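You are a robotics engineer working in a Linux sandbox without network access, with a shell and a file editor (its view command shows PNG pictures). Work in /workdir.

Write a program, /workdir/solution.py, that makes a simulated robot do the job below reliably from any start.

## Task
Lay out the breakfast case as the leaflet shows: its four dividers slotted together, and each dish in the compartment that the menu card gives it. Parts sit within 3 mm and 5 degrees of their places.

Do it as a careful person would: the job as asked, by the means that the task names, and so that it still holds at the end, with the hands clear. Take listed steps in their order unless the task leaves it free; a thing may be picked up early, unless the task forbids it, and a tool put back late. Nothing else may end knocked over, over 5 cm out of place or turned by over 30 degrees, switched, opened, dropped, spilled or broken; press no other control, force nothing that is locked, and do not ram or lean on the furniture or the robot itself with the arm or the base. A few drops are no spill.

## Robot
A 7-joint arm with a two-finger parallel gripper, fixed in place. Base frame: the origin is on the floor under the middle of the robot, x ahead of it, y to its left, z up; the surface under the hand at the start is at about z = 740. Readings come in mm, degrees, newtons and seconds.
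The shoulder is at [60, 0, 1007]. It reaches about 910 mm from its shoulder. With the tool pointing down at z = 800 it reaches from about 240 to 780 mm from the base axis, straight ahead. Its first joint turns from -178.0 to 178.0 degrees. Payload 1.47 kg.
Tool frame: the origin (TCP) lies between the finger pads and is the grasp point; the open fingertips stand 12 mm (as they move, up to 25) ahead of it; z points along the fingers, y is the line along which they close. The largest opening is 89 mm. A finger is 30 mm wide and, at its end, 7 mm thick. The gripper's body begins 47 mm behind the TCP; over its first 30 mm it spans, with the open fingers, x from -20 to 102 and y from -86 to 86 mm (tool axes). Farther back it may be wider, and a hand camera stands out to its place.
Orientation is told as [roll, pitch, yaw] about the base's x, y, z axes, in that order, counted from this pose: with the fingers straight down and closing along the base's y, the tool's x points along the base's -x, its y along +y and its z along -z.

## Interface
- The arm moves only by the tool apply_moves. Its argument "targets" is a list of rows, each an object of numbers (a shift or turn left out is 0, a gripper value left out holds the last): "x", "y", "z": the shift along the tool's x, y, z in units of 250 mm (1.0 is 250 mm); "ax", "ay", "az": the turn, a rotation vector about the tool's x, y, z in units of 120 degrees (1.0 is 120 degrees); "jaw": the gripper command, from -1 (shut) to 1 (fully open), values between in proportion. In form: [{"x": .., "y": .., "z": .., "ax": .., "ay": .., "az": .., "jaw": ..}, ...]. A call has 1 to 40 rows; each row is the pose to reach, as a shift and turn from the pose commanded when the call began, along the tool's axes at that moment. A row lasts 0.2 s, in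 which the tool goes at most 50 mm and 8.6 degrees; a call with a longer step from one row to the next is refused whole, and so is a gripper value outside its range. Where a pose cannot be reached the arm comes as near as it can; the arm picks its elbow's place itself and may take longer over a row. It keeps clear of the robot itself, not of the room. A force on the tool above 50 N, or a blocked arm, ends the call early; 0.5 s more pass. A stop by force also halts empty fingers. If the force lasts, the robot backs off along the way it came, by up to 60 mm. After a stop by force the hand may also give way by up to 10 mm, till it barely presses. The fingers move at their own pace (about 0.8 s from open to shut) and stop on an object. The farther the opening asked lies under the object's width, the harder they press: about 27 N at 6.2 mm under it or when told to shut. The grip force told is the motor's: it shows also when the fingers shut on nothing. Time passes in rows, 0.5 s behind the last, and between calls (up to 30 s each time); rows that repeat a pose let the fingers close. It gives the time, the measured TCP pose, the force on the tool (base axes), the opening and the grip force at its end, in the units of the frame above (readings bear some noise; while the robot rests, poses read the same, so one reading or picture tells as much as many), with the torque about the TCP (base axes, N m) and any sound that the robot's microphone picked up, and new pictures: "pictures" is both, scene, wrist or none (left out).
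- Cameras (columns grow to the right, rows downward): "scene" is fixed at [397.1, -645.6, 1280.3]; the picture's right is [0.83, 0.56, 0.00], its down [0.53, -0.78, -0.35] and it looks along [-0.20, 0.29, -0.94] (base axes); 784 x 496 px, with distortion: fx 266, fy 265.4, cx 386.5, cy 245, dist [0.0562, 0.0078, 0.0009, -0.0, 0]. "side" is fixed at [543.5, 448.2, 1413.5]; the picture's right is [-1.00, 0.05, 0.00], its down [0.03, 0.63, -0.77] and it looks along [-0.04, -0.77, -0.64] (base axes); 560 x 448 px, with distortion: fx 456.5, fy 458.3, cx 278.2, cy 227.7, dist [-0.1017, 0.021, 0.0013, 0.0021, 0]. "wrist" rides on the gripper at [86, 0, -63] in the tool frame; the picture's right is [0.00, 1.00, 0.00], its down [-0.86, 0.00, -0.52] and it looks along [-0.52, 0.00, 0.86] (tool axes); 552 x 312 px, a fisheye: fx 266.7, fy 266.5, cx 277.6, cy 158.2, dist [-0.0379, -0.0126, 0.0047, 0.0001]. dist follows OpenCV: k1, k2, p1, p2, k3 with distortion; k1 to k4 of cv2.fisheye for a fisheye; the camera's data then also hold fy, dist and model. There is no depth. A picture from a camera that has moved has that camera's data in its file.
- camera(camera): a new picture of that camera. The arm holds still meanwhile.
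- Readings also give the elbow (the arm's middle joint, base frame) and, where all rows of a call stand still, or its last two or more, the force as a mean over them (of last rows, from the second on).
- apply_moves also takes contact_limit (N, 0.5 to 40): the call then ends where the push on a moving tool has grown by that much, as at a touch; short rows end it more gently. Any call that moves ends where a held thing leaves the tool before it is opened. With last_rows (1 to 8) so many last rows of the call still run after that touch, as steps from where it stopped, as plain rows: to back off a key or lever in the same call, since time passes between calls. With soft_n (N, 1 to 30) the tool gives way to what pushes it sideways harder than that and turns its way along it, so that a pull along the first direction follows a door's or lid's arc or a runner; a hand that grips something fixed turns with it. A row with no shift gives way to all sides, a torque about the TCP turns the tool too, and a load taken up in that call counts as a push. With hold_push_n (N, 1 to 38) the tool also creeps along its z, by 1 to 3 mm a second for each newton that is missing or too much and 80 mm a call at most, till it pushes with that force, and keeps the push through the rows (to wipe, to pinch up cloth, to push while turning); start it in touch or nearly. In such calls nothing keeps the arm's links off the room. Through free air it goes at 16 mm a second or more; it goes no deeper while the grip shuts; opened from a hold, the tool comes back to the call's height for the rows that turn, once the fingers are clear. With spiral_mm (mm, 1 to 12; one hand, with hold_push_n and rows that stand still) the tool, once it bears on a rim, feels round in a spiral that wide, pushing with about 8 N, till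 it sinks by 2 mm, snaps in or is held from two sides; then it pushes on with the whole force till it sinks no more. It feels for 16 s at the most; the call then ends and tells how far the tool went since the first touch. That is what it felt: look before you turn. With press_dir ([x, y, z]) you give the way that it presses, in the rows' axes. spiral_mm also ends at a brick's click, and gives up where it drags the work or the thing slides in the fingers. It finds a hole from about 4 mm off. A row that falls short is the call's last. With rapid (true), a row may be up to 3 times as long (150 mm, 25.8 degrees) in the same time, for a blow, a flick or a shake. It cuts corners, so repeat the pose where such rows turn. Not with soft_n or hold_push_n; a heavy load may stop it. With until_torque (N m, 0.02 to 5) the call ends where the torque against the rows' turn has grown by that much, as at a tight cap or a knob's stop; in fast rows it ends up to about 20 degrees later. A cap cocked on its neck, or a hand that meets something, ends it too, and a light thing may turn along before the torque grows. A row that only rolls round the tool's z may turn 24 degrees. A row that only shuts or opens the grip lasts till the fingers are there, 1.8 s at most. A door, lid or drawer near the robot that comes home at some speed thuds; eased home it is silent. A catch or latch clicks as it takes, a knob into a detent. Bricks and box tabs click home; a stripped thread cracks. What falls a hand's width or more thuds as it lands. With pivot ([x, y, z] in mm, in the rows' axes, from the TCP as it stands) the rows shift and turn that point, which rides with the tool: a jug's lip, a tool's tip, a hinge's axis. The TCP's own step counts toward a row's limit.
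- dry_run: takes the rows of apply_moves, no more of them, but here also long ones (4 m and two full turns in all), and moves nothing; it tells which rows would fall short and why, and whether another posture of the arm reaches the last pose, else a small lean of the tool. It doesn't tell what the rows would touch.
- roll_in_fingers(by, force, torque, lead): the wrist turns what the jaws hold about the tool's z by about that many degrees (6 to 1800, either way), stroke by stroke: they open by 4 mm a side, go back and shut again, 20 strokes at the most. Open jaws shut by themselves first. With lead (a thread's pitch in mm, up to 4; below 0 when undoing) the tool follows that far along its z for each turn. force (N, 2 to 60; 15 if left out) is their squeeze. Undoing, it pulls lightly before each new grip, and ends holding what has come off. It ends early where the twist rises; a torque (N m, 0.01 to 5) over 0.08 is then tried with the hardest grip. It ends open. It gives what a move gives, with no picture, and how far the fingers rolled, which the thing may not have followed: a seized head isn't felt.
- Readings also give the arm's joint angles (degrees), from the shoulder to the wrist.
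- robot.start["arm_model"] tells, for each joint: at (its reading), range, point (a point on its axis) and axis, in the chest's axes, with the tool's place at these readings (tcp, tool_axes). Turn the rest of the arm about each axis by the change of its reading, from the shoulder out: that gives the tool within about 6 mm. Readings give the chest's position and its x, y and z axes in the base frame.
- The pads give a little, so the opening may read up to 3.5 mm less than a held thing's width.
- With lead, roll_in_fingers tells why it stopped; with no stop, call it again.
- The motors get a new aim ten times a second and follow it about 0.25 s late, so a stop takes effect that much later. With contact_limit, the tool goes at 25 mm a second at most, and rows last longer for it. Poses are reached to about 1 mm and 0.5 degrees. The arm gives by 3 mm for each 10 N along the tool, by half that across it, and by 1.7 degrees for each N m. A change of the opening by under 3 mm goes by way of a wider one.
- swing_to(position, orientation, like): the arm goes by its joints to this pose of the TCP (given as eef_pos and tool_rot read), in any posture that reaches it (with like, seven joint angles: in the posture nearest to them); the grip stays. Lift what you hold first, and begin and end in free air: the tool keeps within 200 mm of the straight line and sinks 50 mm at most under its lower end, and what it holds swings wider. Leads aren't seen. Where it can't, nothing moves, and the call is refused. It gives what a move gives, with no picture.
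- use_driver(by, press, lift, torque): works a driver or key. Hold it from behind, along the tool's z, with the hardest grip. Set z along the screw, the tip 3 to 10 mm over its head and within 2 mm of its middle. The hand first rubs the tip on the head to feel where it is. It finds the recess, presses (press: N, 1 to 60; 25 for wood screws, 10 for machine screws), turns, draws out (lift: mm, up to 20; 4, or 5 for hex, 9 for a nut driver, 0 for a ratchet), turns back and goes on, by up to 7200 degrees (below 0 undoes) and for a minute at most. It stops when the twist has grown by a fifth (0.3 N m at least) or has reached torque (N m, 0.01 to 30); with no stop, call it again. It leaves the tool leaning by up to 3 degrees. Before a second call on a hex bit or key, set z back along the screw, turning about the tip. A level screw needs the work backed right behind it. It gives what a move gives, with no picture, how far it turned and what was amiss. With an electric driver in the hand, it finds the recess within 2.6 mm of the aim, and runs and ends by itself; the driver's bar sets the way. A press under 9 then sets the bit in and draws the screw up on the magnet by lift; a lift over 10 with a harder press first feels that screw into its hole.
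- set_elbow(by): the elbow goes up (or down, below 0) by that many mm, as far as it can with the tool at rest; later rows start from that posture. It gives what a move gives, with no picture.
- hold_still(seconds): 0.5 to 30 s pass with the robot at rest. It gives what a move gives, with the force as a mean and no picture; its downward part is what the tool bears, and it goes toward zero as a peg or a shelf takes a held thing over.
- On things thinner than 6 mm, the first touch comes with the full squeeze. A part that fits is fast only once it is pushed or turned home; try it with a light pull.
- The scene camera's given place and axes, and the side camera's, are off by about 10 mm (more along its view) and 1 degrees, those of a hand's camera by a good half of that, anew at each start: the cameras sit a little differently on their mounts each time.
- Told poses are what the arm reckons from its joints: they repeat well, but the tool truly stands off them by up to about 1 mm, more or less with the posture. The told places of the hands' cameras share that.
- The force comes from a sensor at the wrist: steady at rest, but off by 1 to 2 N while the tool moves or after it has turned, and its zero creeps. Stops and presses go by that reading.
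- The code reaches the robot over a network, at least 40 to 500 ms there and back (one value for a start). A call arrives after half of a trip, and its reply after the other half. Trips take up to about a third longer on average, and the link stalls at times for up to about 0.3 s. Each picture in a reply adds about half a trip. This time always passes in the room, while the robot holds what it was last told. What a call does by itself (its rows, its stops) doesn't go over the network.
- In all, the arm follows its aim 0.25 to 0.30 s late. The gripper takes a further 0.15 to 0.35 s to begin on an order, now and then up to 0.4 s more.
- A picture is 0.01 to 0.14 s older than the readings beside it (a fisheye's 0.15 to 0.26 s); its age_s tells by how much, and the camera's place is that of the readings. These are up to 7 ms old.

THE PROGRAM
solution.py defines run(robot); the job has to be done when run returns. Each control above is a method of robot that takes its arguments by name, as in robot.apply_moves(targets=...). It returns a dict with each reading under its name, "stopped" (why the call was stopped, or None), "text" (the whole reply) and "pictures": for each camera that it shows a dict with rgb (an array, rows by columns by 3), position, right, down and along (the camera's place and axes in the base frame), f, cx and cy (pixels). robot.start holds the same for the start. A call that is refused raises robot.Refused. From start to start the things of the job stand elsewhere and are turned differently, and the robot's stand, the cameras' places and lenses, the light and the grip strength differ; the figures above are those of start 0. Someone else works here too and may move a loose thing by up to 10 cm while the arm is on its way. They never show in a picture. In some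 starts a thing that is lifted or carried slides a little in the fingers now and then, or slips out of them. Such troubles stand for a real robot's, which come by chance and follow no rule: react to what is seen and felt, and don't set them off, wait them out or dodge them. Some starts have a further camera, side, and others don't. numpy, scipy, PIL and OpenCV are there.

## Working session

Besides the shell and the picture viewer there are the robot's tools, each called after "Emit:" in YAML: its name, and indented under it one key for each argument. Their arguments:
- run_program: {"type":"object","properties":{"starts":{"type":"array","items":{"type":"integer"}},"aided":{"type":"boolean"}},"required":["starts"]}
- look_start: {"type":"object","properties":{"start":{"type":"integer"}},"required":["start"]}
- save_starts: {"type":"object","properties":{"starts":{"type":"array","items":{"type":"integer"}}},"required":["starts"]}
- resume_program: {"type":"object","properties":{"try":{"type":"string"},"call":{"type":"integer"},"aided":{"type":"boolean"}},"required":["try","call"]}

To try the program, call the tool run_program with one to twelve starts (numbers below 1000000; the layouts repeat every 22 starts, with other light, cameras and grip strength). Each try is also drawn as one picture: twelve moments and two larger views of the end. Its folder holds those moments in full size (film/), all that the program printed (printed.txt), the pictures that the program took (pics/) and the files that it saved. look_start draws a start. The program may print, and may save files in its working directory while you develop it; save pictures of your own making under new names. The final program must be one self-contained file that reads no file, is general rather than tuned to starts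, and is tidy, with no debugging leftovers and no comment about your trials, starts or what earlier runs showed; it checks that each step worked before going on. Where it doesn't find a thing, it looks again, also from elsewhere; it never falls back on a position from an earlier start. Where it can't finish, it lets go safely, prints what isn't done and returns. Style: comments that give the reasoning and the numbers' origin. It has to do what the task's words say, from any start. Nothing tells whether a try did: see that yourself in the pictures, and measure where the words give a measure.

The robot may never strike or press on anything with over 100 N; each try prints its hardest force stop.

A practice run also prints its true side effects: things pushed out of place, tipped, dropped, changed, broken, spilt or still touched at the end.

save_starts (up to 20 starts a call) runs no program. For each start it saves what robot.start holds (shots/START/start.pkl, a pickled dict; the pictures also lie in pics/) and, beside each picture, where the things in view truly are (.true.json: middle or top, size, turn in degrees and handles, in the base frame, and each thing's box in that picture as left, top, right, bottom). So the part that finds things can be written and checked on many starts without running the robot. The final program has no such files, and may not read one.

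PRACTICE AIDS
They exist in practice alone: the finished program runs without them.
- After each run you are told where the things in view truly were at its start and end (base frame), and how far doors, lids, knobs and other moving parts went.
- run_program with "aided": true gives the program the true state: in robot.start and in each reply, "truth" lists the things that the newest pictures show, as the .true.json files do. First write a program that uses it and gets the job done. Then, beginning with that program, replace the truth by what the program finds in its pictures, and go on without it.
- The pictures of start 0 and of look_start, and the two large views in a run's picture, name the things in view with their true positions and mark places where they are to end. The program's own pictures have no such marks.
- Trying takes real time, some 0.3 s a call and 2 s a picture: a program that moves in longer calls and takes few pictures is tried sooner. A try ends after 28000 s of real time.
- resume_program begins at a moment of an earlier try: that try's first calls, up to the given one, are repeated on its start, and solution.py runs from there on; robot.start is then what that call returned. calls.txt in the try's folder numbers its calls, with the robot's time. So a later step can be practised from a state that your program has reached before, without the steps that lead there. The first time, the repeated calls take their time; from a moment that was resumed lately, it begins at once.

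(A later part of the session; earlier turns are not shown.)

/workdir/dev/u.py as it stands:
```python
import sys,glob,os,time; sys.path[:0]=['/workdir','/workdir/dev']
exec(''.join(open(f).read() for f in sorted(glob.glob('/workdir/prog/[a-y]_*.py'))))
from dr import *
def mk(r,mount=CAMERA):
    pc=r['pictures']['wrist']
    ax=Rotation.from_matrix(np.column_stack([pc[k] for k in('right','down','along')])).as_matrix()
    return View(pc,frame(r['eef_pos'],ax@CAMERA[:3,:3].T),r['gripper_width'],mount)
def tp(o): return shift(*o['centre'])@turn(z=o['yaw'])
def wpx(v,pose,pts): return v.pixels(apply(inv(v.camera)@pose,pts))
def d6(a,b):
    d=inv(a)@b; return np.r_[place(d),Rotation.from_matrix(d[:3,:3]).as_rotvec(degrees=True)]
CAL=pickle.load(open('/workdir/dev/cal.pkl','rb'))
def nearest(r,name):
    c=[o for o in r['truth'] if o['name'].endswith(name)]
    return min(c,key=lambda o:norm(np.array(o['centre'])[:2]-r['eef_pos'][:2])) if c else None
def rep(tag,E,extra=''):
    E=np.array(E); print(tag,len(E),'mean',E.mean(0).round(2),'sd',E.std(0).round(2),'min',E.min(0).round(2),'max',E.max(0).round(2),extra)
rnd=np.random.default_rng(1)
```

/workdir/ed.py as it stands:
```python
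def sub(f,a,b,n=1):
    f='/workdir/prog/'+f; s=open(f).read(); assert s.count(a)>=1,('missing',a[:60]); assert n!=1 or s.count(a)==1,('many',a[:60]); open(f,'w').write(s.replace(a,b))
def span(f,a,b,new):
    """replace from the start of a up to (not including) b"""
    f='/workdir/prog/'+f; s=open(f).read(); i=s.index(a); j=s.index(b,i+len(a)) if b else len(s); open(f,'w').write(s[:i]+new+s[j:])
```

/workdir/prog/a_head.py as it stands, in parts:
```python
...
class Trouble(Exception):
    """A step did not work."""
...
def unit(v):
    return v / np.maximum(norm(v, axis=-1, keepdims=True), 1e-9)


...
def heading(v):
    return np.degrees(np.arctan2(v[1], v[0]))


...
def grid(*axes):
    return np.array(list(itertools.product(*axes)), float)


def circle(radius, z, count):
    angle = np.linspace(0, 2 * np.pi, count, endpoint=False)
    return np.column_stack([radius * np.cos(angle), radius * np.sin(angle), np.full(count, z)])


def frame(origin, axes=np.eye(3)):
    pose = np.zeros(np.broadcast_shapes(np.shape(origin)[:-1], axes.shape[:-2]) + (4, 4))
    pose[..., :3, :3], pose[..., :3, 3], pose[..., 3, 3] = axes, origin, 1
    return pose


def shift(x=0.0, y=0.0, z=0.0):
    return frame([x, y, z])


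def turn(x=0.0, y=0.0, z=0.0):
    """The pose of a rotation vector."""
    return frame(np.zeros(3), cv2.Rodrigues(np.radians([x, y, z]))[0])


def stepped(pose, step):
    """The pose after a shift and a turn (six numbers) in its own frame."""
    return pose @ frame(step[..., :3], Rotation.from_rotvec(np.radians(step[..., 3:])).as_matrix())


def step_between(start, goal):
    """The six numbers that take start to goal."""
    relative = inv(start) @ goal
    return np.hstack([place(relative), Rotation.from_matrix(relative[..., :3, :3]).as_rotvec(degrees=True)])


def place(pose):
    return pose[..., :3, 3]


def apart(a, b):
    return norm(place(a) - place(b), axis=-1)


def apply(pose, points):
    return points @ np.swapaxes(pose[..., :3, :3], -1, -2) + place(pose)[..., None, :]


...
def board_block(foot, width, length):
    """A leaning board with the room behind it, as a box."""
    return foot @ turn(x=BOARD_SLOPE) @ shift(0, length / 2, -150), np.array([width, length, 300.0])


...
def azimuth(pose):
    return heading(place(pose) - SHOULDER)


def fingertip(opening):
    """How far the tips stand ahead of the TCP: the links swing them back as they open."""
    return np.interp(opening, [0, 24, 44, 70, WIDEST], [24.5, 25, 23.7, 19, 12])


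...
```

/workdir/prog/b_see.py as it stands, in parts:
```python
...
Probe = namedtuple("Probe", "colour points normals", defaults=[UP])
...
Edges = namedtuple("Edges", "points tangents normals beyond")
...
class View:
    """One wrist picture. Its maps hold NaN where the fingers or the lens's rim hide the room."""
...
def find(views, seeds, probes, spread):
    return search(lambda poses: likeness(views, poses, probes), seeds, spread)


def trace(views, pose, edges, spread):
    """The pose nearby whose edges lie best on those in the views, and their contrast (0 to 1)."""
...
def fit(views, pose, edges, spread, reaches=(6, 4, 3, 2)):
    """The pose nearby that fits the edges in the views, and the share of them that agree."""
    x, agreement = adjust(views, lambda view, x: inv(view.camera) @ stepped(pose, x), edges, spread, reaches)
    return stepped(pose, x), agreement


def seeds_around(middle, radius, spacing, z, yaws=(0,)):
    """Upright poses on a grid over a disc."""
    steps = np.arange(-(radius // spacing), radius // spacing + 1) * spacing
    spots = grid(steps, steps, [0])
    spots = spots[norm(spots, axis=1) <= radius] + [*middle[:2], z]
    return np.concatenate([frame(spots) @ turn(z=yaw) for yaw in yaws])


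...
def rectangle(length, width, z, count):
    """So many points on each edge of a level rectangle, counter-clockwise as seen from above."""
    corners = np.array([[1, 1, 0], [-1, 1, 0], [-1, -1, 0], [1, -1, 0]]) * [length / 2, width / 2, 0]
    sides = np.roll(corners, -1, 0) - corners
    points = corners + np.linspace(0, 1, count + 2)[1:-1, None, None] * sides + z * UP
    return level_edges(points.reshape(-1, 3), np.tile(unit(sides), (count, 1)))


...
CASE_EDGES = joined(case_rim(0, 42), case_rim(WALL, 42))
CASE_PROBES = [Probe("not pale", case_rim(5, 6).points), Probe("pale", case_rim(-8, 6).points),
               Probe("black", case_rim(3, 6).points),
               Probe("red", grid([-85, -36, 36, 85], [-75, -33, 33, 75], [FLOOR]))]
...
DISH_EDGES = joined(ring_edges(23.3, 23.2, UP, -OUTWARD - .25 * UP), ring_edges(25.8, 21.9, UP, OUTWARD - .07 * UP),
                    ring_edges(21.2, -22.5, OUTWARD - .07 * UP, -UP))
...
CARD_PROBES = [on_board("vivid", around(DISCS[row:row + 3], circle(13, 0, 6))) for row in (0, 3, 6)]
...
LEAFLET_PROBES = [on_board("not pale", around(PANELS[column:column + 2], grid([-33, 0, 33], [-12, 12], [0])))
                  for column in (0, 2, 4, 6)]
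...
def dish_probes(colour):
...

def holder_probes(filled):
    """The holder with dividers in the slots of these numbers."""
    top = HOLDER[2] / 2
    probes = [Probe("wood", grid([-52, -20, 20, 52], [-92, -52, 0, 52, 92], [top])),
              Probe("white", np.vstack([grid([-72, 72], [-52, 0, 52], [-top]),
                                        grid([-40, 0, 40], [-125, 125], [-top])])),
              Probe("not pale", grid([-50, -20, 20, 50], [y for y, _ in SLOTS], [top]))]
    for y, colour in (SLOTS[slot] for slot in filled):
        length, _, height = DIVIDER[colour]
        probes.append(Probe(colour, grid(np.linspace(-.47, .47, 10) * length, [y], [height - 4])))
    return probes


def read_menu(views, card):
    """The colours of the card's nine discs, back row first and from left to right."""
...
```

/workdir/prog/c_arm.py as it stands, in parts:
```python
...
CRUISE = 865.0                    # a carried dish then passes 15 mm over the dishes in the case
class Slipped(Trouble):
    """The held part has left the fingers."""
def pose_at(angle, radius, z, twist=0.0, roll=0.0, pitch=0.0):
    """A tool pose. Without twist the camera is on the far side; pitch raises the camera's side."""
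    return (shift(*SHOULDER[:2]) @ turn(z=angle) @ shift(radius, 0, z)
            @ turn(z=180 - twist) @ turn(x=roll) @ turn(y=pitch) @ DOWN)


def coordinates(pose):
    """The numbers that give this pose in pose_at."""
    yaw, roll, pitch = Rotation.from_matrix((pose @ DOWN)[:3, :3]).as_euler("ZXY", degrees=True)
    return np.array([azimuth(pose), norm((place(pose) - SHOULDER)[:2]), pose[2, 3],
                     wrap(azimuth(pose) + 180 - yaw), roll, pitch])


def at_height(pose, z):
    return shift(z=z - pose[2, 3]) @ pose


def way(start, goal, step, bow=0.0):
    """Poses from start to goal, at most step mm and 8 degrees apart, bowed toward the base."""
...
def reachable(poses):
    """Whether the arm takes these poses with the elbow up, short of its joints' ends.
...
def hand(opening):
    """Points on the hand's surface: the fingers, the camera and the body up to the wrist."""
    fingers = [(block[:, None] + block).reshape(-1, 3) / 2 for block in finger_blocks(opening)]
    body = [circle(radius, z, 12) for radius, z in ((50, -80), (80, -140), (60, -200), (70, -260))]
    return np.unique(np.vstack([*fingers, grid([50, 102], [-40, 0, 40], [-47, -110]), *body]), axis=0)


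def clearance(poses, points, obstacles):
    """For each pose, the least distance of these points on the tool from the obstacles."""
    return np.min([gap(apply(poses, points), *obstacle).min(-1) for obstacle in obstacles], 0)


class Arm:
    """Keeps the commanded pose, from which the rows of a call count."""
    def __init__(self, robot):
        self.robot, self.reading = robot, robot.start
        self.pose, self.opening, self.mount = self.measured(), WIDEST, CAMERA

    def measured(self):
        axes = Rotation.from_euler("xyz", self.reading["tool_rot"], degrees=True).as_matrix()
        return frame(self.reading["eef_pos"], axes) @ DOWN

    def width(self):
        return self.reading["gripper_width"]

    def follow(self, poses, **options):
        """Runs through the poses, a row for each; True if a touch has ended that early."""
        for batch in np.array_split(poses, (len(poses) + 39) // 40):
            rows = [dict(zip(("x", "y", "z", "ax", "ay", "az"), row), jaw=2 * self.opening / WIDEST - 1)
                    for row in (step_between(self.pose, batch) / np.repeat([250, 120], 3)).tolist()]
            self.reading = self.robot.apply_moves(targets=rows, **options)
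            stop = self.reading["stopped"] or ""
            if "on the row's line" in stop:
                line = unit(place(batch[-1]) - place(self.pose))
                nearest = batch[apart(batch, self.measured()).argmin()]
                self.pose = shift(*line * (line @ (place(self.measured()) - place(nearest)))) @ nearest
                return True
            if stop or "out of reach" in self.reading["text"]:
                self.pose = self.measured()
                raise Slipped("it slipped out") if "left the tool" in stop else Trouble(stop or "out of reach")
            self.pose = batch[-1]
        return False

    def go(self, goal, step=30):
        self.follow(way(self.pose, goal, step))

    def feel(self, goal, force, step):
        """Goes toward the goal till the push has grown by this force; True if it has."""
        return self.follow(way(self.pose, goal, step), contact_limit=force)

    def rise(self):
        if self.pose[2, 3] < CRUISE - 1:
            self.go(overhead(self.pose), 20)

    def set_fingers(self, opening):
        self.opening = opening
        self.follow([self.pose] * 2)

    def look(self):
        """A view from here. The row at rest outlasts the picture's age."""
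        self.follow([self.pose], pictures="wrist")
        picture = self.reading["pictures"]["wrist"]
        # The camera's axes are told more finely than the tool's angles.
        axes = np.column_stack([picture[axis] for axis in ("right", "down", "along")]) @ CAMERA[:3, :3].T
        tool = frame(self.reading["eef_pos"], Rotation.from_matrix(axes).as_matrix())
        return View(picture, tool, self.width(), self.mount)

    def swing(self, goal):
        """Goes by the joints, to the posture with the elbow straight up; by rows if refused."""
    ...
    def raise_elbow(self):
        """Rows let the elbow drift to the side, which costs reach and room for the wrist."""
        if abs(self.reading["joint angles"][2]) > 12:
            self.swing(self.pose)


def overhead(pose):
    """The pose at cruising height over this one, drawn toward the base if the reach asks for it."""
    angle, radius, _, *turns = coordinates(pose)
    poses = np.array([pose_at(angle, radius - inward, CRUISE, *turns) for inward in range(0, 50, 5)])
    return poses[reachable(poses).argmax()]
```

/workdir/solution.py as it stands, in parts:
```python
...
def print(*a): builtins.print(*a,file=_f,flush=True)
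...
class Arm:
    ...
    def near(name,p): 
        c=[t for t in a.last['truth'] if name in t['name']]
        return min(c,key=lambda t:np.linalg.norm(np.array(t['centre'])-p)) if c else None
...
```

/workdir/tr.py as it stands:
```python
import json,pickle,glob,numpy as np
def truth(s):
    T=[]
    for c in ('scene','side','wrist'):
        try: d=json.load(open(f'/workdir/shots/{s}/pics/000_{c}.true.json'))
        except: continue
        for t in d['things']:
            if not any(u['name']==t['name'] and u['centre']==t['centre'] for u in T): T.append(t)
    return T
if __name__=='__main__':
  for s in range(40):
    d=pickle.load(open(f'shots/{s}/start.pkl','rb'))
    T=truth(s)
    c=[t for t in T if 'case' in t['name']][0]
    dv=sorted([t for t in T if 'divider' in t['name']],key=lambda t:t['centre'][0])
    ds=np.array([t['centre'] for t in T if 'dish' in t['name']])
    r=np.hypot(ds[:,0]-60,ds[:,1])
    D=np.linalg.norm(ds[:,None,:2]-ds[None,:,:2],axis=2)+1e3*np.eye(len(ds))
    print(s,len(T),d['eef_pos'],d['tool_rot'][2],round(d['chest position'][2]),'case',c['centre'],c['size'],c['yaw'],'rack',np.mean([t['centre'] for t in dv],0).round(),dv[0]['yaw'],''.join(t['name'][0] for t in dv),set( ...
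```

```bash
cd /workdir && python3 - <<'E'
from ed import *
sub('b_see.py','def holder_probes(filled):','''def top_edges(size):
    """The sides of a divider's top and its end at +x: its glossy faces only mirror the table."""
    edges = rectangle(size[0] - .5, size[1] - .5, size[2] / 2 - .3, 20)
    return Edges(*(part[edges.points[:, 0] > 1 - size[0] / 2] for part in edges))


def divider_probes(colour):
    """A divider that stands in the holder, with both ends out over the table."""
    half, _, top = DIVIDER[colour] / 2
    return [*(Probe(colour, grid(side * (half - np.array([3, 8, 16, 26, 36])), [0], [top])) for side in (-1, 1)),
            Probe(colour, grid(np.linspace(-55, 55, 9), [0], [top])),
            Probe("pale", grid([-half - 4, half + 4], [-2, 2], [top])),
            Probe("wood", grid([-40, 0, 40], [-16, 16], [-5]))]


def holder_probes(filled):''')
E
cat > prog/d_job.py <<'E'
# ---------------------------------------------------------------------------------------------
# The job.

# Rings of views as azimuths, radius, height and pitch: first the table, then the boards behind
# it. The second survey fills the gaps of the first and reaches farther round.
SURVEYS = ((((45, 10, -25, -60), 480, 1100, 28), ((-50, -15, 20), 520, 1050, 55)),
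           (((62, 28, -8, -42, -78), 400, 1020, 22), ((-68, -32, 2, 38), 620, 1050, 40)))
TRIES = 5
DISH_OPENING = 70.0               # 9 mm of play on either side of a dish on the table
CELL_OPENING = 59.0               # just free of a dish, as its neighbours stand close
DIVIDER_OPENING = 26.0


def pinch(part, x, z, opening, roll=0.0, pitch=0.0):
    """The tool pose that has the middle between the fingertips at this point of a part."""
    return part @ shift(x, 0, z) @ turn(x=roll) @ turn(y=pitch) @ DOWN @ shift(z=-fingertip(opening))


def dish_grips(dish, pitch):
    """Grips all round a dish's rim. The tips stay above the dividers, which end 19 below it."""
    depth = min(14, (16.5 - 15 * np.sin(np.radians(pitch))) / np.cos(np.radians(pitch)))
    turned = np.array([frame(place(dish)) @ turn(z=yaw) for yaw in range(0, 360, 6)])
    return pinch(turned, 0, DISH[2] / 2, DISH[0], pitch=pitch) @ shift(z=depth)


def divider_grip(divider, colour, roll, pitch):
    """Off the middle, so that the camera sees the end; a black one is held between the red ones."""
    return pinch(divider, 25 if colour == "red" else 12, -1 + pitch / 10 + abs(roll) / 6, 6, roll, pitch)


class Job:
    def __init__(self, robot):
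        self.arm = Arm(robot)
        self.views, self.surveys = [], 0
        self.things = {}                                          # name: (pose, size)
        self.case = self.holder = None
        self.menu = []
        self.filled = list(range(len(SLOTS)))                     # the holder's slots

    # Getting about ---------------------------------------------------------------------------

    def obstacles(self, *but):
        return [thing for name, thing in self.things.items() if name not in but]

    def awkwardness(self, grips, opening, *but):
        """A cost for tool poses: it grows steeply as the hand has less than 12 mm of room."""
        room = clearance(grips, hand(opening), self.obstacles(*but))
        twists = np.array([coordinates(grip)[3] for grip in grips])
        return np.where(reachable(grips), np.maximum(12 - room, 0) ** 2 + (twists / 50) ** 2, np.inf)

    def travel(self, goal):
        """Up, across and down to the goal, bending the way where a board is in it."""
        self.arm.rise()
        over = overhead(goal) if goal[2, 3] < CRUISE else goal
        boards = [self.things[name] for name in ("leaflet", "menu card") if name in self.things]
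        points = np.vstack([hand(self.arm.opening), self.arm.load])

        def room(poses):
            return min(25, clearance(poses, points, boards).min() if boards else 25) - 100 * np.sum(~reachable(poses))

        step = 30 if len(self.arm.load) else 45
        across = max((way(self.arm.pose, over, step, bow) for bow in (0, 40, 80, 140)), key=room)
        self.arm.follow([*across, over, *way(over, goal, 20)])

    # Finding things --------------------------------------------------------------------------

    def survey(self):
        self.arm.rise()
        self.arm.set_fingers(WIDEST)
        self.views = []
        for angles, radius, z, pitch in SURVEYS[self.surveys % len(SURVEYS)]:
            for angle in angles:
                station = pose_at(angle, radius, z, pitch=pitch)
                if self.surveys:
                    self.travel(station)
                else:
                    self.arm.swing(station)
                self.views.append(self.arm.look())
        self.surveys += 1

    def seek(self, name, seeds, probes, spread, least):
        """Finds a thing on the free table in the last survey, or else in a new one."""
        for pose, size in self.obstacles(name, *FOOD):
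            seeds = seeds[gap(place(seeds), pose, size) > 15]
        for again in range(len(SURVEYS)):
            if again:
                self.survey()
            pose, score = find(self.views, seeds, probes, spread)
            if score > least:
                return pose
        raise Trouble(f"the {name} was not found")

    def calibrate(self):
        """Looks at the case from close by, along each of its sides that the wrist can turn to."""
        sides = sorted((self.case @ turn(z=yaw) for yaw in range(0, 360, 90)),
                       key=lambda side: coordinates(side @ DOWN)[3])
        close = []
        for side, offset in itertools.product(sides, ((25, 45, 160), (25, -35, 110))):
            station = side @ shift(*offset) @ DOWN
            if reachable(station):
                self.travel(station)
                self.arm.raise_elbow()
                close.append(self.arm.look())
        self.arm.mount, case, agreement = calibrate(self.views + close, self.case)
        if agreement < .45:
            raise Trouble("the camera could not be calibrated on the case")
        self.views = [View(view.picture, view.tool, view.opening, self.arm.mount) for view in self.views]
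        # The case's front is the long side that faces the robot; its y points to the back.
        self.note_case(case if case[:3, 1] @ (place(case) - SHOULDER) > 0 else case @ turn(z=180))

    def note_case(self, case):
        self.case = case
        self.things["case"] = case @ shift(z=2), CASE + [0, 0, 4]     # up to the dividers' tops

    def follow_case(self, view):
        """Keeps the case's pose up to date, as it stands loose."""
        case, agreement = fit([view], self.case, CASE_EDGES, [3, 3, 0, 0, 0, 1.5], (4, 3, 2))
        if agreement < .3:
            raise Trouble("the case is not where it was")
        self.note_case(case)

    def find_board(self, name, probes, size, spacing):
        seeds = seeds_around([450, -150], 700, spacing, TABLE, range(0, 360, 15))
        seeds = seeds[np.sum(seeds[:, :2, 1] * unit(place(seeds)[:, :2]), 1) > .5]      # facing the robot
        board = self.seek(name, seeds, probes, [spacing / 2, spacing / 2, 0, 0, 0, 7], .6)
        self.things[name] = board_block(board, *size)
        return board

    def find_dish(self, colour):
        seeds = seeds_around([350, -100], 620, 12, TABLE + DISH[2] / 2)
        self.things[colour] = self.seek(f"{colour} dish", seeds, dish_probes(colour), [5, 5, 0, 0, 0, 0], .6), DISH

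    def take_stock(self):
        # The wrist may start wound up: bring it back on its own side before swinging freely.
        angle, radius, z, twist, _, _ = coordinates(self.arm.pose)
        if abs(twist) > 120:
            self.arm.swing(pose_at(angle, radius, z, 120 * np.sign(self.arm.reading["joint angles"][6])))
        self.survey()
        seeds = seeds_around([450, -50], 520, 20, TABLE + CASE[2] / 2, range(0, 180, 15))
        self.case = self.seek("case", seeds, CASE_PROBES, [10, 10, 0, 0, 0, 7], .55)
        self.calibrate()
        self.find_board("leaflet", LEAFLET_PROBES, LEAFLET, 24)
        seeds = seeds_around([450, 100], 620, 18, TABLE + HOLDER[2] / 2, range(0, 360, 15))
        self.holder = self.seek("holder", seeds, holder_probes(self.filled), [9, 9, 0, 0, 0, 7], .65)
        self.things["holder"] = self.holder @ shift(z=9), np.array([209.0, 200, 34])    # with its dividers
        self.menu, _ = read_menu(self.views, self.find_board("menu card", CARD_PROBES, CARD, 16))
        for colour in FOOD:
            self.find_dish(colour)

    # Dividers --------------------------------------------------------------------------------

    def plan_divider(self, divider, colour, seat):
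        """The least awkward ends to have under the camera, and the lean that the reach needs."""
        plans = []
        for pitch, roll in grid([10, 20, 30], [0, -4, 4, -8, 8, -12, 12, -16, 16, -20, 20, -24, 24]):
            ends = [np.array([pose, pose @ turn(z=180)]) for pose in (divider, self.case @ seat)]
            takes = self.awkwardness(shift(z=25) @ divider_grip(ends[0], colour, roll, pitch), DIVIDER_OPENING, "holder")
            puts = self.awkwardness(shift(z=45) @ divider_grip(ends[1], colour, 0, pitch), DIVIDER_OPENING, "case")
            plans.append((takes.min() + puts.min() + pitch + 4 * abs(roll),
                          ends[0][takes.argmin()], inv(self.case) @ ends[1][puts.argmin()], roll, pitch))
        cost, *plan = min(plans, key=lambda plan: plan[0])
        if cost == np.inf:
            raise Trouble("it is out of reach")
        return plan

    def take_divider(self, colour, seat):
        """Draws the nearest divider of this colour. Gives its pose in the hand, and its seat."""
        slots = {slot: self.holder @ shift(0, SLOTS[slot][0], DIVIDER[colour][2] / 2)
                 for slot in self.filled if SLOTS[slot][1] == colour}
        if not slots:
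            raise Trouble("none is left in the holder")
        slot = min(slots, key=lambda slot: coordinates(slots[slot] @ DOWN)[1])
        divider = slots[slot]
        for _ in range(TRIES):
            aim, seat, roll, pitch = self.plan_divider(divider, colour, seat)
            self.arm.opening = DIVIDER_OPENING + abs(roll) / 3
            self.travel(overhead(divider_grip(aim, colour, 0, pitch)))
            self.arm.raise_elbow()
            view = self.arm.look()
            divider, score = find([view], stepped(aim, grid(range(-30, 31, 5), range(-24, 25, 3), [0], [0], [0], [-3, 0, 3])),
                                  divider_probes(colour), [2, 1, 0, 0, 0, 1])
            if score < .4:
                raise Trouble("it was not seen in the holder")
            divider, _ = trace([view], divider, top_edges(DIVIDER[colour]), [3, 2, 0, 0, 0, 1])
            if apart(divider, aim) < 7:
                break
        grip = divider_grip(divider, colour, roll, pitch)
        self.arm.go(shift(z=24) @ grip, 20)
        if self.arm.feel(grip, 5, 5):
            raise Trouble("the fingers met something")
        self.arm.grip(DIVIDER[colour][1])
        held = inv(self.arm.measured()) @ grip @ inv(divider_grip(np.eye(4), colour, 0, pitch)) @ shift(z=-abs(roll) / 6)
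        held[1, 3] = 0
        self.arm.load = apply(held, grid([-.5, 0, .5], [0], [-.5]) * DIVIDER[colour])
        self.filled.remove(slot)
        self.arm.go(shift(z=24) @ grip, 8)
        self.arm.go(overhead(divider_grip(divider, colour, 0, pitch)), 20)
        return held, seat

    def slot_in(self, colour, held, seat):
        """Lowers the held divider into its seat, trying a little aside where it lands on an edge."""
        # From here the divider's end shows against the table, in one picture with the case's rim.
        self.travel(self.case @ seat @ shift(30, 0, 55) @ inv(held))
        view = self.arm.look()
        self.follow_case(view)
        held = inv(view.tool) @ trace([view], view.tool @ held, top_edges(DIVIDER[colour]), [1, .5, 0, 0, 0, .3])[0]
        for aside in ((0, 0), (0, 1.2), (0, -1.2), (1.2, 0), (-1.2, 0)):
            home = self.case @ seat @ shift(*aside) @ inv(held)
            self.arm.go(shift(z=31) @ home, 15)
            self.arm.feel(shift(z=-5) @ home, 5, 2)
            if self.arm.pose[2, 3] - home[2, 3] < 9:
                break
        self.arm.release(DIVIDER_OPENING)

    def press_home(self, seat):
        """Presses lightly on the divider's middle with shut fingers; gives how high it stands."""
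        top = self.case @ seat @ shift(z=DIVIDER["red"][2] / 2)
        touch = pinch(top, 0, 0, 0)
        self.arm.go(shift(z=32) @ self.arm.pose, 15)
        self.arm.set_fingers(0)
        self.arm.go(shift(z=16) @ touch)
        self.arm.feel(shift(z=-6) @ touch, 5, 2)
        return self.arm.pose[2, 3] - touch[2, 3]

    def lay_divider(self, colour, seat):
        held, seat = self.take_divider(colour, seat)
        self.slot_in(colour, held, seat)
        if abs(self.press_home(seat)) > 2.5:
            raise Trouble("it does not sit on the case's floor")

    # Dishes ----------------------------------------------------------------------------------

    def cell(self, colour):
        row, column = divmod(self.menu.index(colour), 3)
        return self.case @ shift(*CELL * [column - 1, 1 - row], FLOOR + (DISH[2] - CASE[2]) / 2)

    def best_grip(self, colour, dish, pitch, opening):
        grips = dish_grips(dish, pitch)
        costs = self.awkwardness(grips, opening, colour, *(["case"] if opening == CELL_OPENING else []))
        costs[~reachable(shift(z=CRUISE - grips[0, 2, 3]) @ grips)] = np.inf
        return costs.min(), grips[costs.argmin()]

    def plan_dish(self, colour):
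        """The grip for a dish. It is set down with the same pitch, which keeps it level."""
        plans = []
        for pitch in (0, 10, 20, 30, 40):
            cost, grip = self.best_grip(colour, self.things[colour][0], pitch, DISH_OPENING)
            plans.append((cost + self.best_grip(colour, self.cell(colour), pitch, CELL_OPENING)[0] + pitch, grip))
            if plans[-1][0] < pitch + 30:
                break
        cost, grip = min(plans, key=lambda plan: plan[0])
        if cost == np.inf:
            raise Trouble("it is out of reach")
        return grip

    def spot(self, view, colour, near, radius):
        """Notes where an upright dish stands, if it is within this radius."""
        probes = dish_probes(colour)[:None if near[2, 3] < TABLE + 25 else -1]
        dish, score = find([view], seeds_around(place(near), radius, 6, near[2, 3]), probes, [3, 3, 0, 0, 0, 0])
        if score < .55:
            raise Trouble("it is not where it was")
        dish, _ = trace([view], dish, DISH_EDGES, [2, 2, 0, 0, 0, 0])
        self.things[colour] = dish, DISH
        return dish

    def take_dish(self, colour):
        """Grips a dish once it is seen to stand still; gives its pose in the hand."""
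        for _ in range(TRIES):
            aim, grip = self.things[colour][0], self.plan_dish(colour)
            self.arm.rise()
            self.arm.opening = DISH_OPENING
            self.travel(overhead(grip))
            self.arm.raise_elbow()
            self.arm.go(shift(z=36) @ grip, 20)
            dish = self.spot(self.arm.look(), colour, aim, 130)
            if apart(dish, aim) > 8:
                continue
            grip = shift(*place(dish) - place(aim)) @ grip
            self.arm.go(shift(z=24) @ grip)
            if self.arm.feel(grip, 4, 5) or apart(self.spot(self.arm.look(), colour, dish, 130), dish) > 3.5:
                continue
            self.arm.grip(DISH[0])
            held = inv(grip) @ frame(place(dish)) @ turn(z=heading(-grip[:3, 0]))
            self.arm.load = apply(held, circle(DISH[0] / 2, -DISH[2] / 2, 8))
            return held
        raise Trouble("it did not come between the fingers")

    def set_down(self, colour, held):
        _, goal = self.best_grip(colour, self.cell(colour), coordinates(self.arm.pose)[5], CELL_OPENING)
        self.travel(overhead(goal))
        view = self.arm.look()
        self.follow_case(view)
        held = inv(view.tool) @ trace([view], view.tool @ held, DISH_EDGES, [1, .5, 2.5, 0, 1, 0])[0]
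        foot = shift(z=-DISH[2] / 2)
        goal = shift(*place(self.cell(colour) @ foot) - place(goal @ held @ foot)) @ goal
        self.arm.go(at_height(goal, CRUISE - 5))
        self.arm.go(shift(z=34) @ goal, 15)
        touched = self.arm.feel(shift(z=-8) @ goal, 3, 3)
        if not touched or self.arm.pose[2, 3] - goal[2, 3] > 8:
            raise Trouble("it did not reach the case's floor")
        self.arm.release(CELL_OPENING)
        self.things[colour] = self.cell(colour), DISH

    def lay_dish(self, colour):
        self.set_down(colour, self.take_dish(colour))
        self.arm.go(shift(z=45) @ self.arm.pose, 15)
        view = self.arm.look()
        self.follow_case(view)
        if apart(self.spot(view, colour, self.cell(colour), 12), self.cell(colour)) > 2.5:
            raise Trouble("it is off its place")


def run(robot):
    job = Job(robot)
    job.take_stock()
    steps = [(job.lay_divider, ("red", shift(0, side * CELL[1] / 2, 6))) for side in (1, -1)]
    steps += [(job.lay_divider, ("black", shift(side * CELL[0] / 2, 0, 6) @ turn(z=90))) for side in (1, -1)]
    steps += [(job.lay_dish, (job.menu[k],)) for k in (2, 1, 0, 5, 4, 3, 8, 7, 6)]
    for step, arguments in steps:
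        try:
            step(*arguments)
        except Trouble as trouble:
            print("Not done:", arguments[0], trouble)
            job.arm.release(max(job.arm.opening, job.arm.width() + 8))
    job.arm.rise()
    job.travel(pose_at(azimuth(job.case), coordinates(job.case @ DOWN)[1] - 40, 930, pitch=25))
    job.arm.look()
E
python3 - <<'E'
from ed import *
sub('c_arm.py','''    def look(self):''','''    def grip(self, width):
        self.set_fingers(0)
        if not -4.5 < self.width() - width < 2.5:                 # the pads give by up to 3.5
            self.release(width + 12)
            raise Trouble("the fingers did not shut on it")

    def release(self, opening):
        self.load = np.zeros((0, 3))
        self.set_fingers(opening)

    def look(self):''')
sub('c_arm.py','''WIDEST, CAMERA
''','''WIDEST, CAMERA
        self.load = np.zeros((0, 3))                              # points on what is held
''')
sub('c_arm.py','''            self.pose = batch[-1]
''','''            self.pose = batch[-1]
            if len(self.load) and self.width() < 2:
                raise Slipped("it slipped out")
''')
E
cat > dev/debug.py <<'E'


# ===== development only =====
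import pickle as _pk, traceback as _tb, time as _tm
np.set_printoptions(suppress=True, linewidth=200)
_f = open('out.txt', 'w'); _LOG = []; _S = {'truth': [], 'all': {}, 'n': 0}
def _p(*a): print(*a, file=_f, flush=True)
class _Proxy:
    def __init__(s, r): s._r = r; s.start = r.start; s.Refused = r.Refused
    def __getattr__(s, name):
        def call(**kw):
            try: r = getattr(s._r, name)(**kw)
            except s.Refused as e: _p('  REFUSED', name, str(e)[:150]); raise
            _S['n'] += 1
            if r.get('pictures'): _S['truth'] = r.get('truth', []); _S['pic'] = _S['n']
            _LOG.append((_S['n'], name, {k: v for k, v in kw.items() if k != 'targets'}, r))
            snd = [l for l in r['text'].split('\n') if 'sound' in l or 'heard' in l]
            if r['stopped'] or snd or 'contact_limit' in kw or 'out of reach' in r['text']:
                _p('  #%d t%.0f' % (_S['n'], r['t']), r['eef_pos'], 'F', r['wrist_force'], 'M', r['moment'], 'w', r['gripper_width'], (r['stopped'] or '')[:50], snd or '', 'OUTOFREACH' if 'out of reach' in r['text'] else '')
            return r
        return call
def _err(pose, kinds=('dish', 'divider', 'case', 'holder')):
    c = [o for o in _S['truth'] if o['name'].endswith(kinds)]
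    if not c: return ''
    o = min(c, key=lambda o: norm(np.array(o['centre']) - place(pose)))
    d = pose[:3, :3].T @ (place(pose) - o['centre'])
    if norm(d) > 40: return ''
    return '%s err %s %s tilt %s' % (o['name'][:9], d.round(1), '' if 'dish' in o['name'] else round((heading(pose[:3, 0]) - o['yaw'] + 90) % 180 - 90, 1), o['tilt'])
def _wrapf(name):
    f = globals()[name]
    def g(*a, **k):
        r = f(*a, **k)
        d = step_between(a[1], r[0]).round(1) if name != 'find' else ''
        _p('   ', name, '#%d' % _S.get('pic', 0), place(r[0]).round(), d, 'q%.2f' % r[1], _err(r[0], ('case',)) if name == 'fit' else _err(r[0], ('dish', 'divider')))
        return r
    globals()[name] = g
for _n in ('find', 'trace', 'fit'): _wrapf(_n)
def _short(x):
    if isinstance(x, np.ndarray) and x.shape == (4, 4): return str(step_between(np.eye(4), x).round(1))
    if isinstance(x, (tuple, list)): return ' '.join(map(_short, x))
    return '%.1f' % x if isinstance(x, float) else str(x) if isinstance(x, (str, int, bool)) else ''
def _wrapm(cls, name):
    f = getattr(cls, name)
    def g(self, *a, **k):
        _p(name, _short([x for x in a if isinstance(x, str)]), '#%d cpu%.0f' % (_S['n'], _tm.process_time()), coordinates(self.arm.pose).round())
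        _S['job'] = self
        if name.startswith('lay_') or name.startswith('recover'):
            st = {k: v for k, v in vars(self).items() if k not in ('arm', 'views')}
            _S.setdefault('states', {})[_S['n']] = _pk.dumps((st, {k: v for k, v in vars(self.arm).items() if k not in ('robot', 'reading')}))
        try: r = f(self, *a, **k)
        except Trouble as e: _p('  TROUBLE in', name, e); raise
        if name == 'calibrate': _p('  mount', step_between(CAMERA, self.arm.mount).round(2), _err(self.case, ('case',)))
        if isinstance(r, float): _p('  ->', _short(r))
        return r
    setattr(cls, name, g)
for _c in Job.__mro__[:-1]:
    for _n, _v in list(vars(_c).items()):
        if callable(_v) and _n not in ('__init__', 'obstacles', 'awkwardness', 'travel', 'seek', 'note_case', 'follow_case', 'cell', 'best_grip', 'spot', 'find_dish', 'find_board', 'plan_dish', 'plan_divider'): _wrapm(_c, _n)
_run = run
def run(robot):
    try: _run(_Proxy(robot))
    except Exception: _p(_tb.format_exc()); print('EXC', _tb.format_exc()[-200:])
    finally:
        j = _S.get('job')
        _p('END t', _LOG[-1][3]['t'], 'calls', _S['n'], 'cpu', _tm.process_time())
        _pk.dump(dict(log=_LOG, mount=j.arm.mount, case=j.case, menu=j.menu, things=j.things, states=_S.get('states')), open('log.pkl', 'wb'))
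E
cat > build.sh <<'E'
#!/bin/sh
cd /workdir; cat prog/[a-y]_*.py > solution.py
[ "$1" = clean ] || cat dev/debug.py $2 >> solution.py
python3 -m py_compile solution.py && wc -l solution.py
E
chmod +x build.sh; ./build.sh
cat > dev/p1.py <<'E'
from u import *
from tr import truth
class Fake: pass
for s in range(22):
    T=truth(s); j=Job.__new__(Job); j.things={}; j.menu=list(FOOD)
    c=tp([t for t in T if 'case' in t['name']][0]); j.note_case(c if c[:3,1]@(place(c)-SHOULDER)>0 else c@turn(z=180))
    for t in T:
        if 'dish' in t['name']: j.things[t['name'].split()[0]]=(frame([*t['centre'][:2],762.5]),DISH)
    out=[]; t0=time.time()
    for t in T:
        if t['name'].endswith('divider'):
            col=t['name'].split()[1]
            try:
                d,seat,roll,pitch=j.plan_divider(tp(t),col,shift(0,33,6) if col=='red' else shift(36,0,6)@turn(z=90)); g=divider_grip(d,col,0,pitch)
                out.append('%s(%d,%d,tw%d,%s)'%(col[0],roll,pitch,coordinates(g)[3],reachable(overhead(g))*1))
            except Trouble: out.append('X')
    print(s,*out,[int(round(coordinates(j.plan_dish(c))[5])) for c in FOOD if c in j.things],round(time.time()-t0,1))
E
python3 dev/p1.py
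```

```text
1068 solution.py
0 r(0,10,tw-37,1) b(0,10,tw-44,1) r(0,10,tw-41,1) b(0,10,tw-47,1) [0, 0, 0, 0, 0, 0, 0, 10, 0] 1.2
1 r(0,10,tw-32,1) b(0,10,tw-40,1) r(0,10,tw-37,1) b(0,10,tw-44,1) [0, 0, 0, 0, 0, 0, 0, 0, 0] 1.2
2 r(0,10,tw-69,1) b(0,10,tw-71,1) r(0,10,tw-71,1) b(0,10,tw-72,1) [0, 0, 0, 0, 0, 0, 0, 10, 0] 1.2
3 r(0,10,tw-29,1) b(0,10,tw-36,1) r(0,10,tw-33,1) b(0,10,tw-40,1) [0, 0, 0, 0, 0, 0, 0, 0, 0] 1.2
4 r(0,10,tw-70,1) b(4,20,tw-72,1) r(0,10,tw-72,1) b(16,20,tw-74,0) [0, 0, 0, 0, 0, 0, 0, 0, 0] 1.2
5 r(0,10,tw-43,1) b(0,20,tw-48,1) r(0,10,tw-46,1) b(4,30,tw-51,1) [0, 0, 0, 0, 0, 0, 0, 0, 0] 1.1
6 r(0,10,tw-20,1) b(0,10,tw-28,1) r(0,10,tw-24,1) b(0,10,tw-31,1) [0, 0, 0, 0, 0, 0, 0, 0, 0] 1.1
7 r(0,10,tw-15,1) b(0,10,tw-22,1) r(0,10,tw-19,1) b(0,10,tw-26,1) [0, 0, 0, 0, 0, 0, 0, 0, 0] 1.2
8 r(0,10,tw-65,1) b(0,10,tw-67,1) r(0,10,tw-67,1) b(0,20,tw-69,1) [0, 0, 0, 0, 10, 0, 0, 0, 0] 1.3
9 r(0,10,tw-25,1) b(0,10,tw-32,1) r(0,10,tw-29,1) b(0,20,tw-35,1) [10, 10, 0, 10, 0, 0, 0, 0, 10] 1.4
10 r(0,10,tw-47,1) b(0,10,tw-53,1) r(0,10,tw-51,1) b(0,10,tw-56,1) [0, 0, 0, 0, 0, 0, 0, 10, 0] 1.2
11 r(0,10,tw-37,1) b(0,10,tw-43,1) r(0,10,tw-41,1) b(0,10,tw-46,1) [0, 0, 0, 20, 0, 0, 0, 0, 0] 1.3
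12 r(0,10,tw-47,1) b(0,10,tw-53,1) r(0,10,tw-51,1) b(0,10,tw-55,1) [0, 0, 0, 0, 0, 0, 0, 0, 0] 1.1
13 r(0,10,tw-48,1) b(0,10,tw-54,1) r(0,10,tw-52,1) b(0,10,tw-57,1) [0, 0, 0, 0, 0, 0, 0, 0, 0] 1.2
14 r(0,10,tw-73,1) b(0,10,tw-75,1) r(0,10,tw-74,1) b(0,10,tw-76,1) [0, 0, 0, 0, 0, 0, 0, 0, 0] 1.2
15 r(0,10,tw-64,1) b(0,10,tw-67,1) r(0,10,tw-67,1) b(0,10,tw-69,1) [0, 0, 0, 0, 0, 0, 0, 0, 0] 1.2
16 r(0,10,tw-66,1) b(0,10,tw-69,1) r(0,10,tw-68,1) b(0,20,tw-70,1) [0, 10, 10, 10, 0, 0, 0, 0, 0] 1.4
17 r(0,10,tw-69,1) b(4,10,tw-71,1) r(0,10,tw-71,1) b(16,10,tw-72,0) [0, 0, 0, 0, 0, 0, 0, 0, 0] 1.2
18 r(0,10,tw-36,1) b(0,10,tw-43,1) r(0,10,tw-40,1) b(0,10,tw-46,1) [10, 30, 10, 20, 0, 0, 0, 0, 0] 1.6
19 r(0,10,tw-48,1) b(0,10,tw-53,1) r(0,10,tw-51,1) b(0,10,tw-56,1) [0, 0, 0, 0, 0, 0, 0, 0, 0] 1.2
20 r(0,10,tw-33,1) b(0,10,tw-39,1) r(0,10,tw-37,1) b(0,20,tw-43,1) [0, 0, 0, 0, 0, 0, 0, 0, 0] 1.1
21 r(0,10,tw-5,1) b(0,10,tw-15,1) r(0,10,tw-10,1) b(0,10,tw-19,1) [0, 0, 0, 0, 0, 0, 0, 0, 0] 1.2
```

```bash
cd /workdir && python3 - <<'E'
from ed import *
sub('c_arm.py','range(0, 50, 5)','range(0, 100, 5)')
sub('d_job.py','overhead(divider_grip(aim, colour, 0, pitch))','overhead(divider_grip(aim, colour, roll, pitch))')
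sub('d_job.py','        self.arm.go(overhead(divider_grip(divider, colour, 0, pitch)), 20)\n','')
E
./build.sh
```

```text
1067 solution.py
```

Emit:
run_program:
  starts: [4,18]
  aided: true

```text
start 4: the program ran to its end; ended at 497 s after 260 calls; force stops 0; side effects: none; picture: runs/010_start4/film.png
truly, at the start (base frame, mm): black lacquer breakfast case middle [634.0, 109.0, 755.0], turned -88.0 degrees; long red divider middle [579.0, 398.0, 761.0], turned -74.0 degrees; short black divider middle [679.0, 427.0, 761.0], turned -74.0 degrees; long red divider middle [629.0, 412.0, 761.0], turned -74.0 degrees; short black divider middle [729.0, 441.0, 761.0], turned -74.0 degrees; brown dish middle [616.0, -233.0, 762.0], turned 140.0 degrees; white dish middle [527.0, -117.0, 762.0], turned -71.0 degrees; teal dish middle [392.0, 14.0, 762.0], turned 166.0 degrees; yellow dish middle [628.0, -143.0, 762.0], turned -55.0 degrees; blue dish middle [382.0, 174.0, 762.0], turned 16.0 degrees; pink dish middle [434.0, -129.0, 762.0], turned -103.0 degrees; purple dish middle [421.0, -216.0, 762.0], turned 169.0 degrees; orange dish middle [468.0, -28.0, 762.0], turned -86.0 degrees; green dish middle [569.0, -326.0, 762.0], turned 57.0 degrees
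truly, at the end (base frame, mm): black lacquer breakfast case middle [634.0, 109.0, 755.0], turned -88.0 degrees; long red divider middle [667.0, 110.0, 761.0], turned -88.0 degrees; short black divider middle [635.0, 73.0, 761.0], turned -178.0 degrees; long red divider middle [601.0, 107.0, 761.0], turned -88.0 degrees; short black divider middle [633.0, 145.0, 761.0], turned -178.0 degrees; brown dish middle [566.0, 179.0, 770.0], turned -154.0 degrees; white dish middle [568.0, 107.0, 770.0], turned -98.0 degrees; teal dish middle [570.0, 35.0, 770.0], turned 172.0 degrees; yellow dish middle [632.0, 181.0, 770.0], turned -1.0 degrees; blue dish middle [633.0, 109.0, 770.0], turned -56.0 degrees; pink dish middle [636.0, 38.0, 770.0], turned -79.0 degrees; purple dish middle [699.0, 182.0, 770.0], turned -107.0 degrees; orange dish middle [700.0, 111.0, 770.0], turned -26.0 degrees; green dish middle [702.0, 40.0, 770.0], turned 89.0 degrees; leaflet middle [893.0, 124.0, 873.0], turned -94.0 degrees; divider holder middle [656.0, 420.0, 748.0], turned -74.0 degrees
Not done: green it is off its place
Not done: purple it is off its place
Not done: pink it is off its place

start 18: the program ran to its end; ended at 468 s after 253 calls; force stops 0; side effects: none; picture: runs/010_start18/film.png
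truly, at the start (base frame, mm): black lacquer breakfast case middle [596.0, -385.0, 755.0], turned -135.0 degrees; long red divider middle [656.0, -58.0, 761.0], turned -151.0 degrees; short black divider middle [706.0, -150.0, 761.0], turned -151.0 degrees; long red divider middle [681.0, -104.0, 761.0], turned -151.0 degrees; short black divider middle [731.0, -195.0, 761.0], turned -151.0 degrees; brown dish middle [309.0, -279.0, 762.0], turned 156.0 degrees; white dish middle [405.0, -578.0, 762.0], turned 60.0 degrees; teal dish middle [404.0, -332.0, 762.0], turned -91.0 degrees; yellow dish middle [387.0, -709.0, 762.0], turned -136.0 degrees; blue dish middle [490.0, -242.0, 762.0], turned 4.0 degrees; pink dish middle [435.0, -495.0, 762.0], turned 146.0 degrees; purple dish middle [240.0, -543.0, 762.0], turned 166.0 degrees; orange dish middle [581.0, -635.0, 762.0], turned -24.0 degrees; green dish middle [296.0, -653.0, 762.0], turned -120.0 degrees
truly, at the end (base frame, mm): black lacquer breakfast case middle [596.0, -385.0, 755.0], turned -135.0 degrees; long red divider middle [619.0, -409.0, 761.0], turned -135.0 degrees; short black divider middle [571.0, -411.0, 761.0], turned 135.0 degrees; long red divider middle [573.0, -362.0, 761.0], turned -135.0 degrees; short black divider middle [621.0, -360.0, 761.0], turned 135.0 degrees; brown dish middle [600.0, -287.0, 770.0], turned 120.0 degrees; white dish middle [549.0, -339.0, 770.0], turned 126.0 degrees; teal dish middle [499.0, -391.0, 770.0], turned -91.0 degrees; yellow dish middle [646.0, -333.0, 770.0], turned -100.0 degrees; blue dish middle [537.0, -192.0, 765.0], turned -40.0 degrees; pink dish middle [545.0, -436.0, 770.0], turned 158.0 degrees; purple dish middle [693.0,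 -381.0, 770.0], turned -115.0 degrees; orange dish middle [645.0, -433.0, 770.0], turned -10.0 degrees; green dish middle [278.0, -658.0, 762.0], turned -117.0 degrees; divider holder middle [694.0, -127.0, 748.0], turned -151.0 degrees; leaflet middle [861.0, -527.0, 873.0], turned -126.0 degrees
Not done: black it does not sit on the case's floor
Not done: green it slipped out
Not done: orange it is off its place
Not done: blue it slipped out
Not done: teal it is off its place
```

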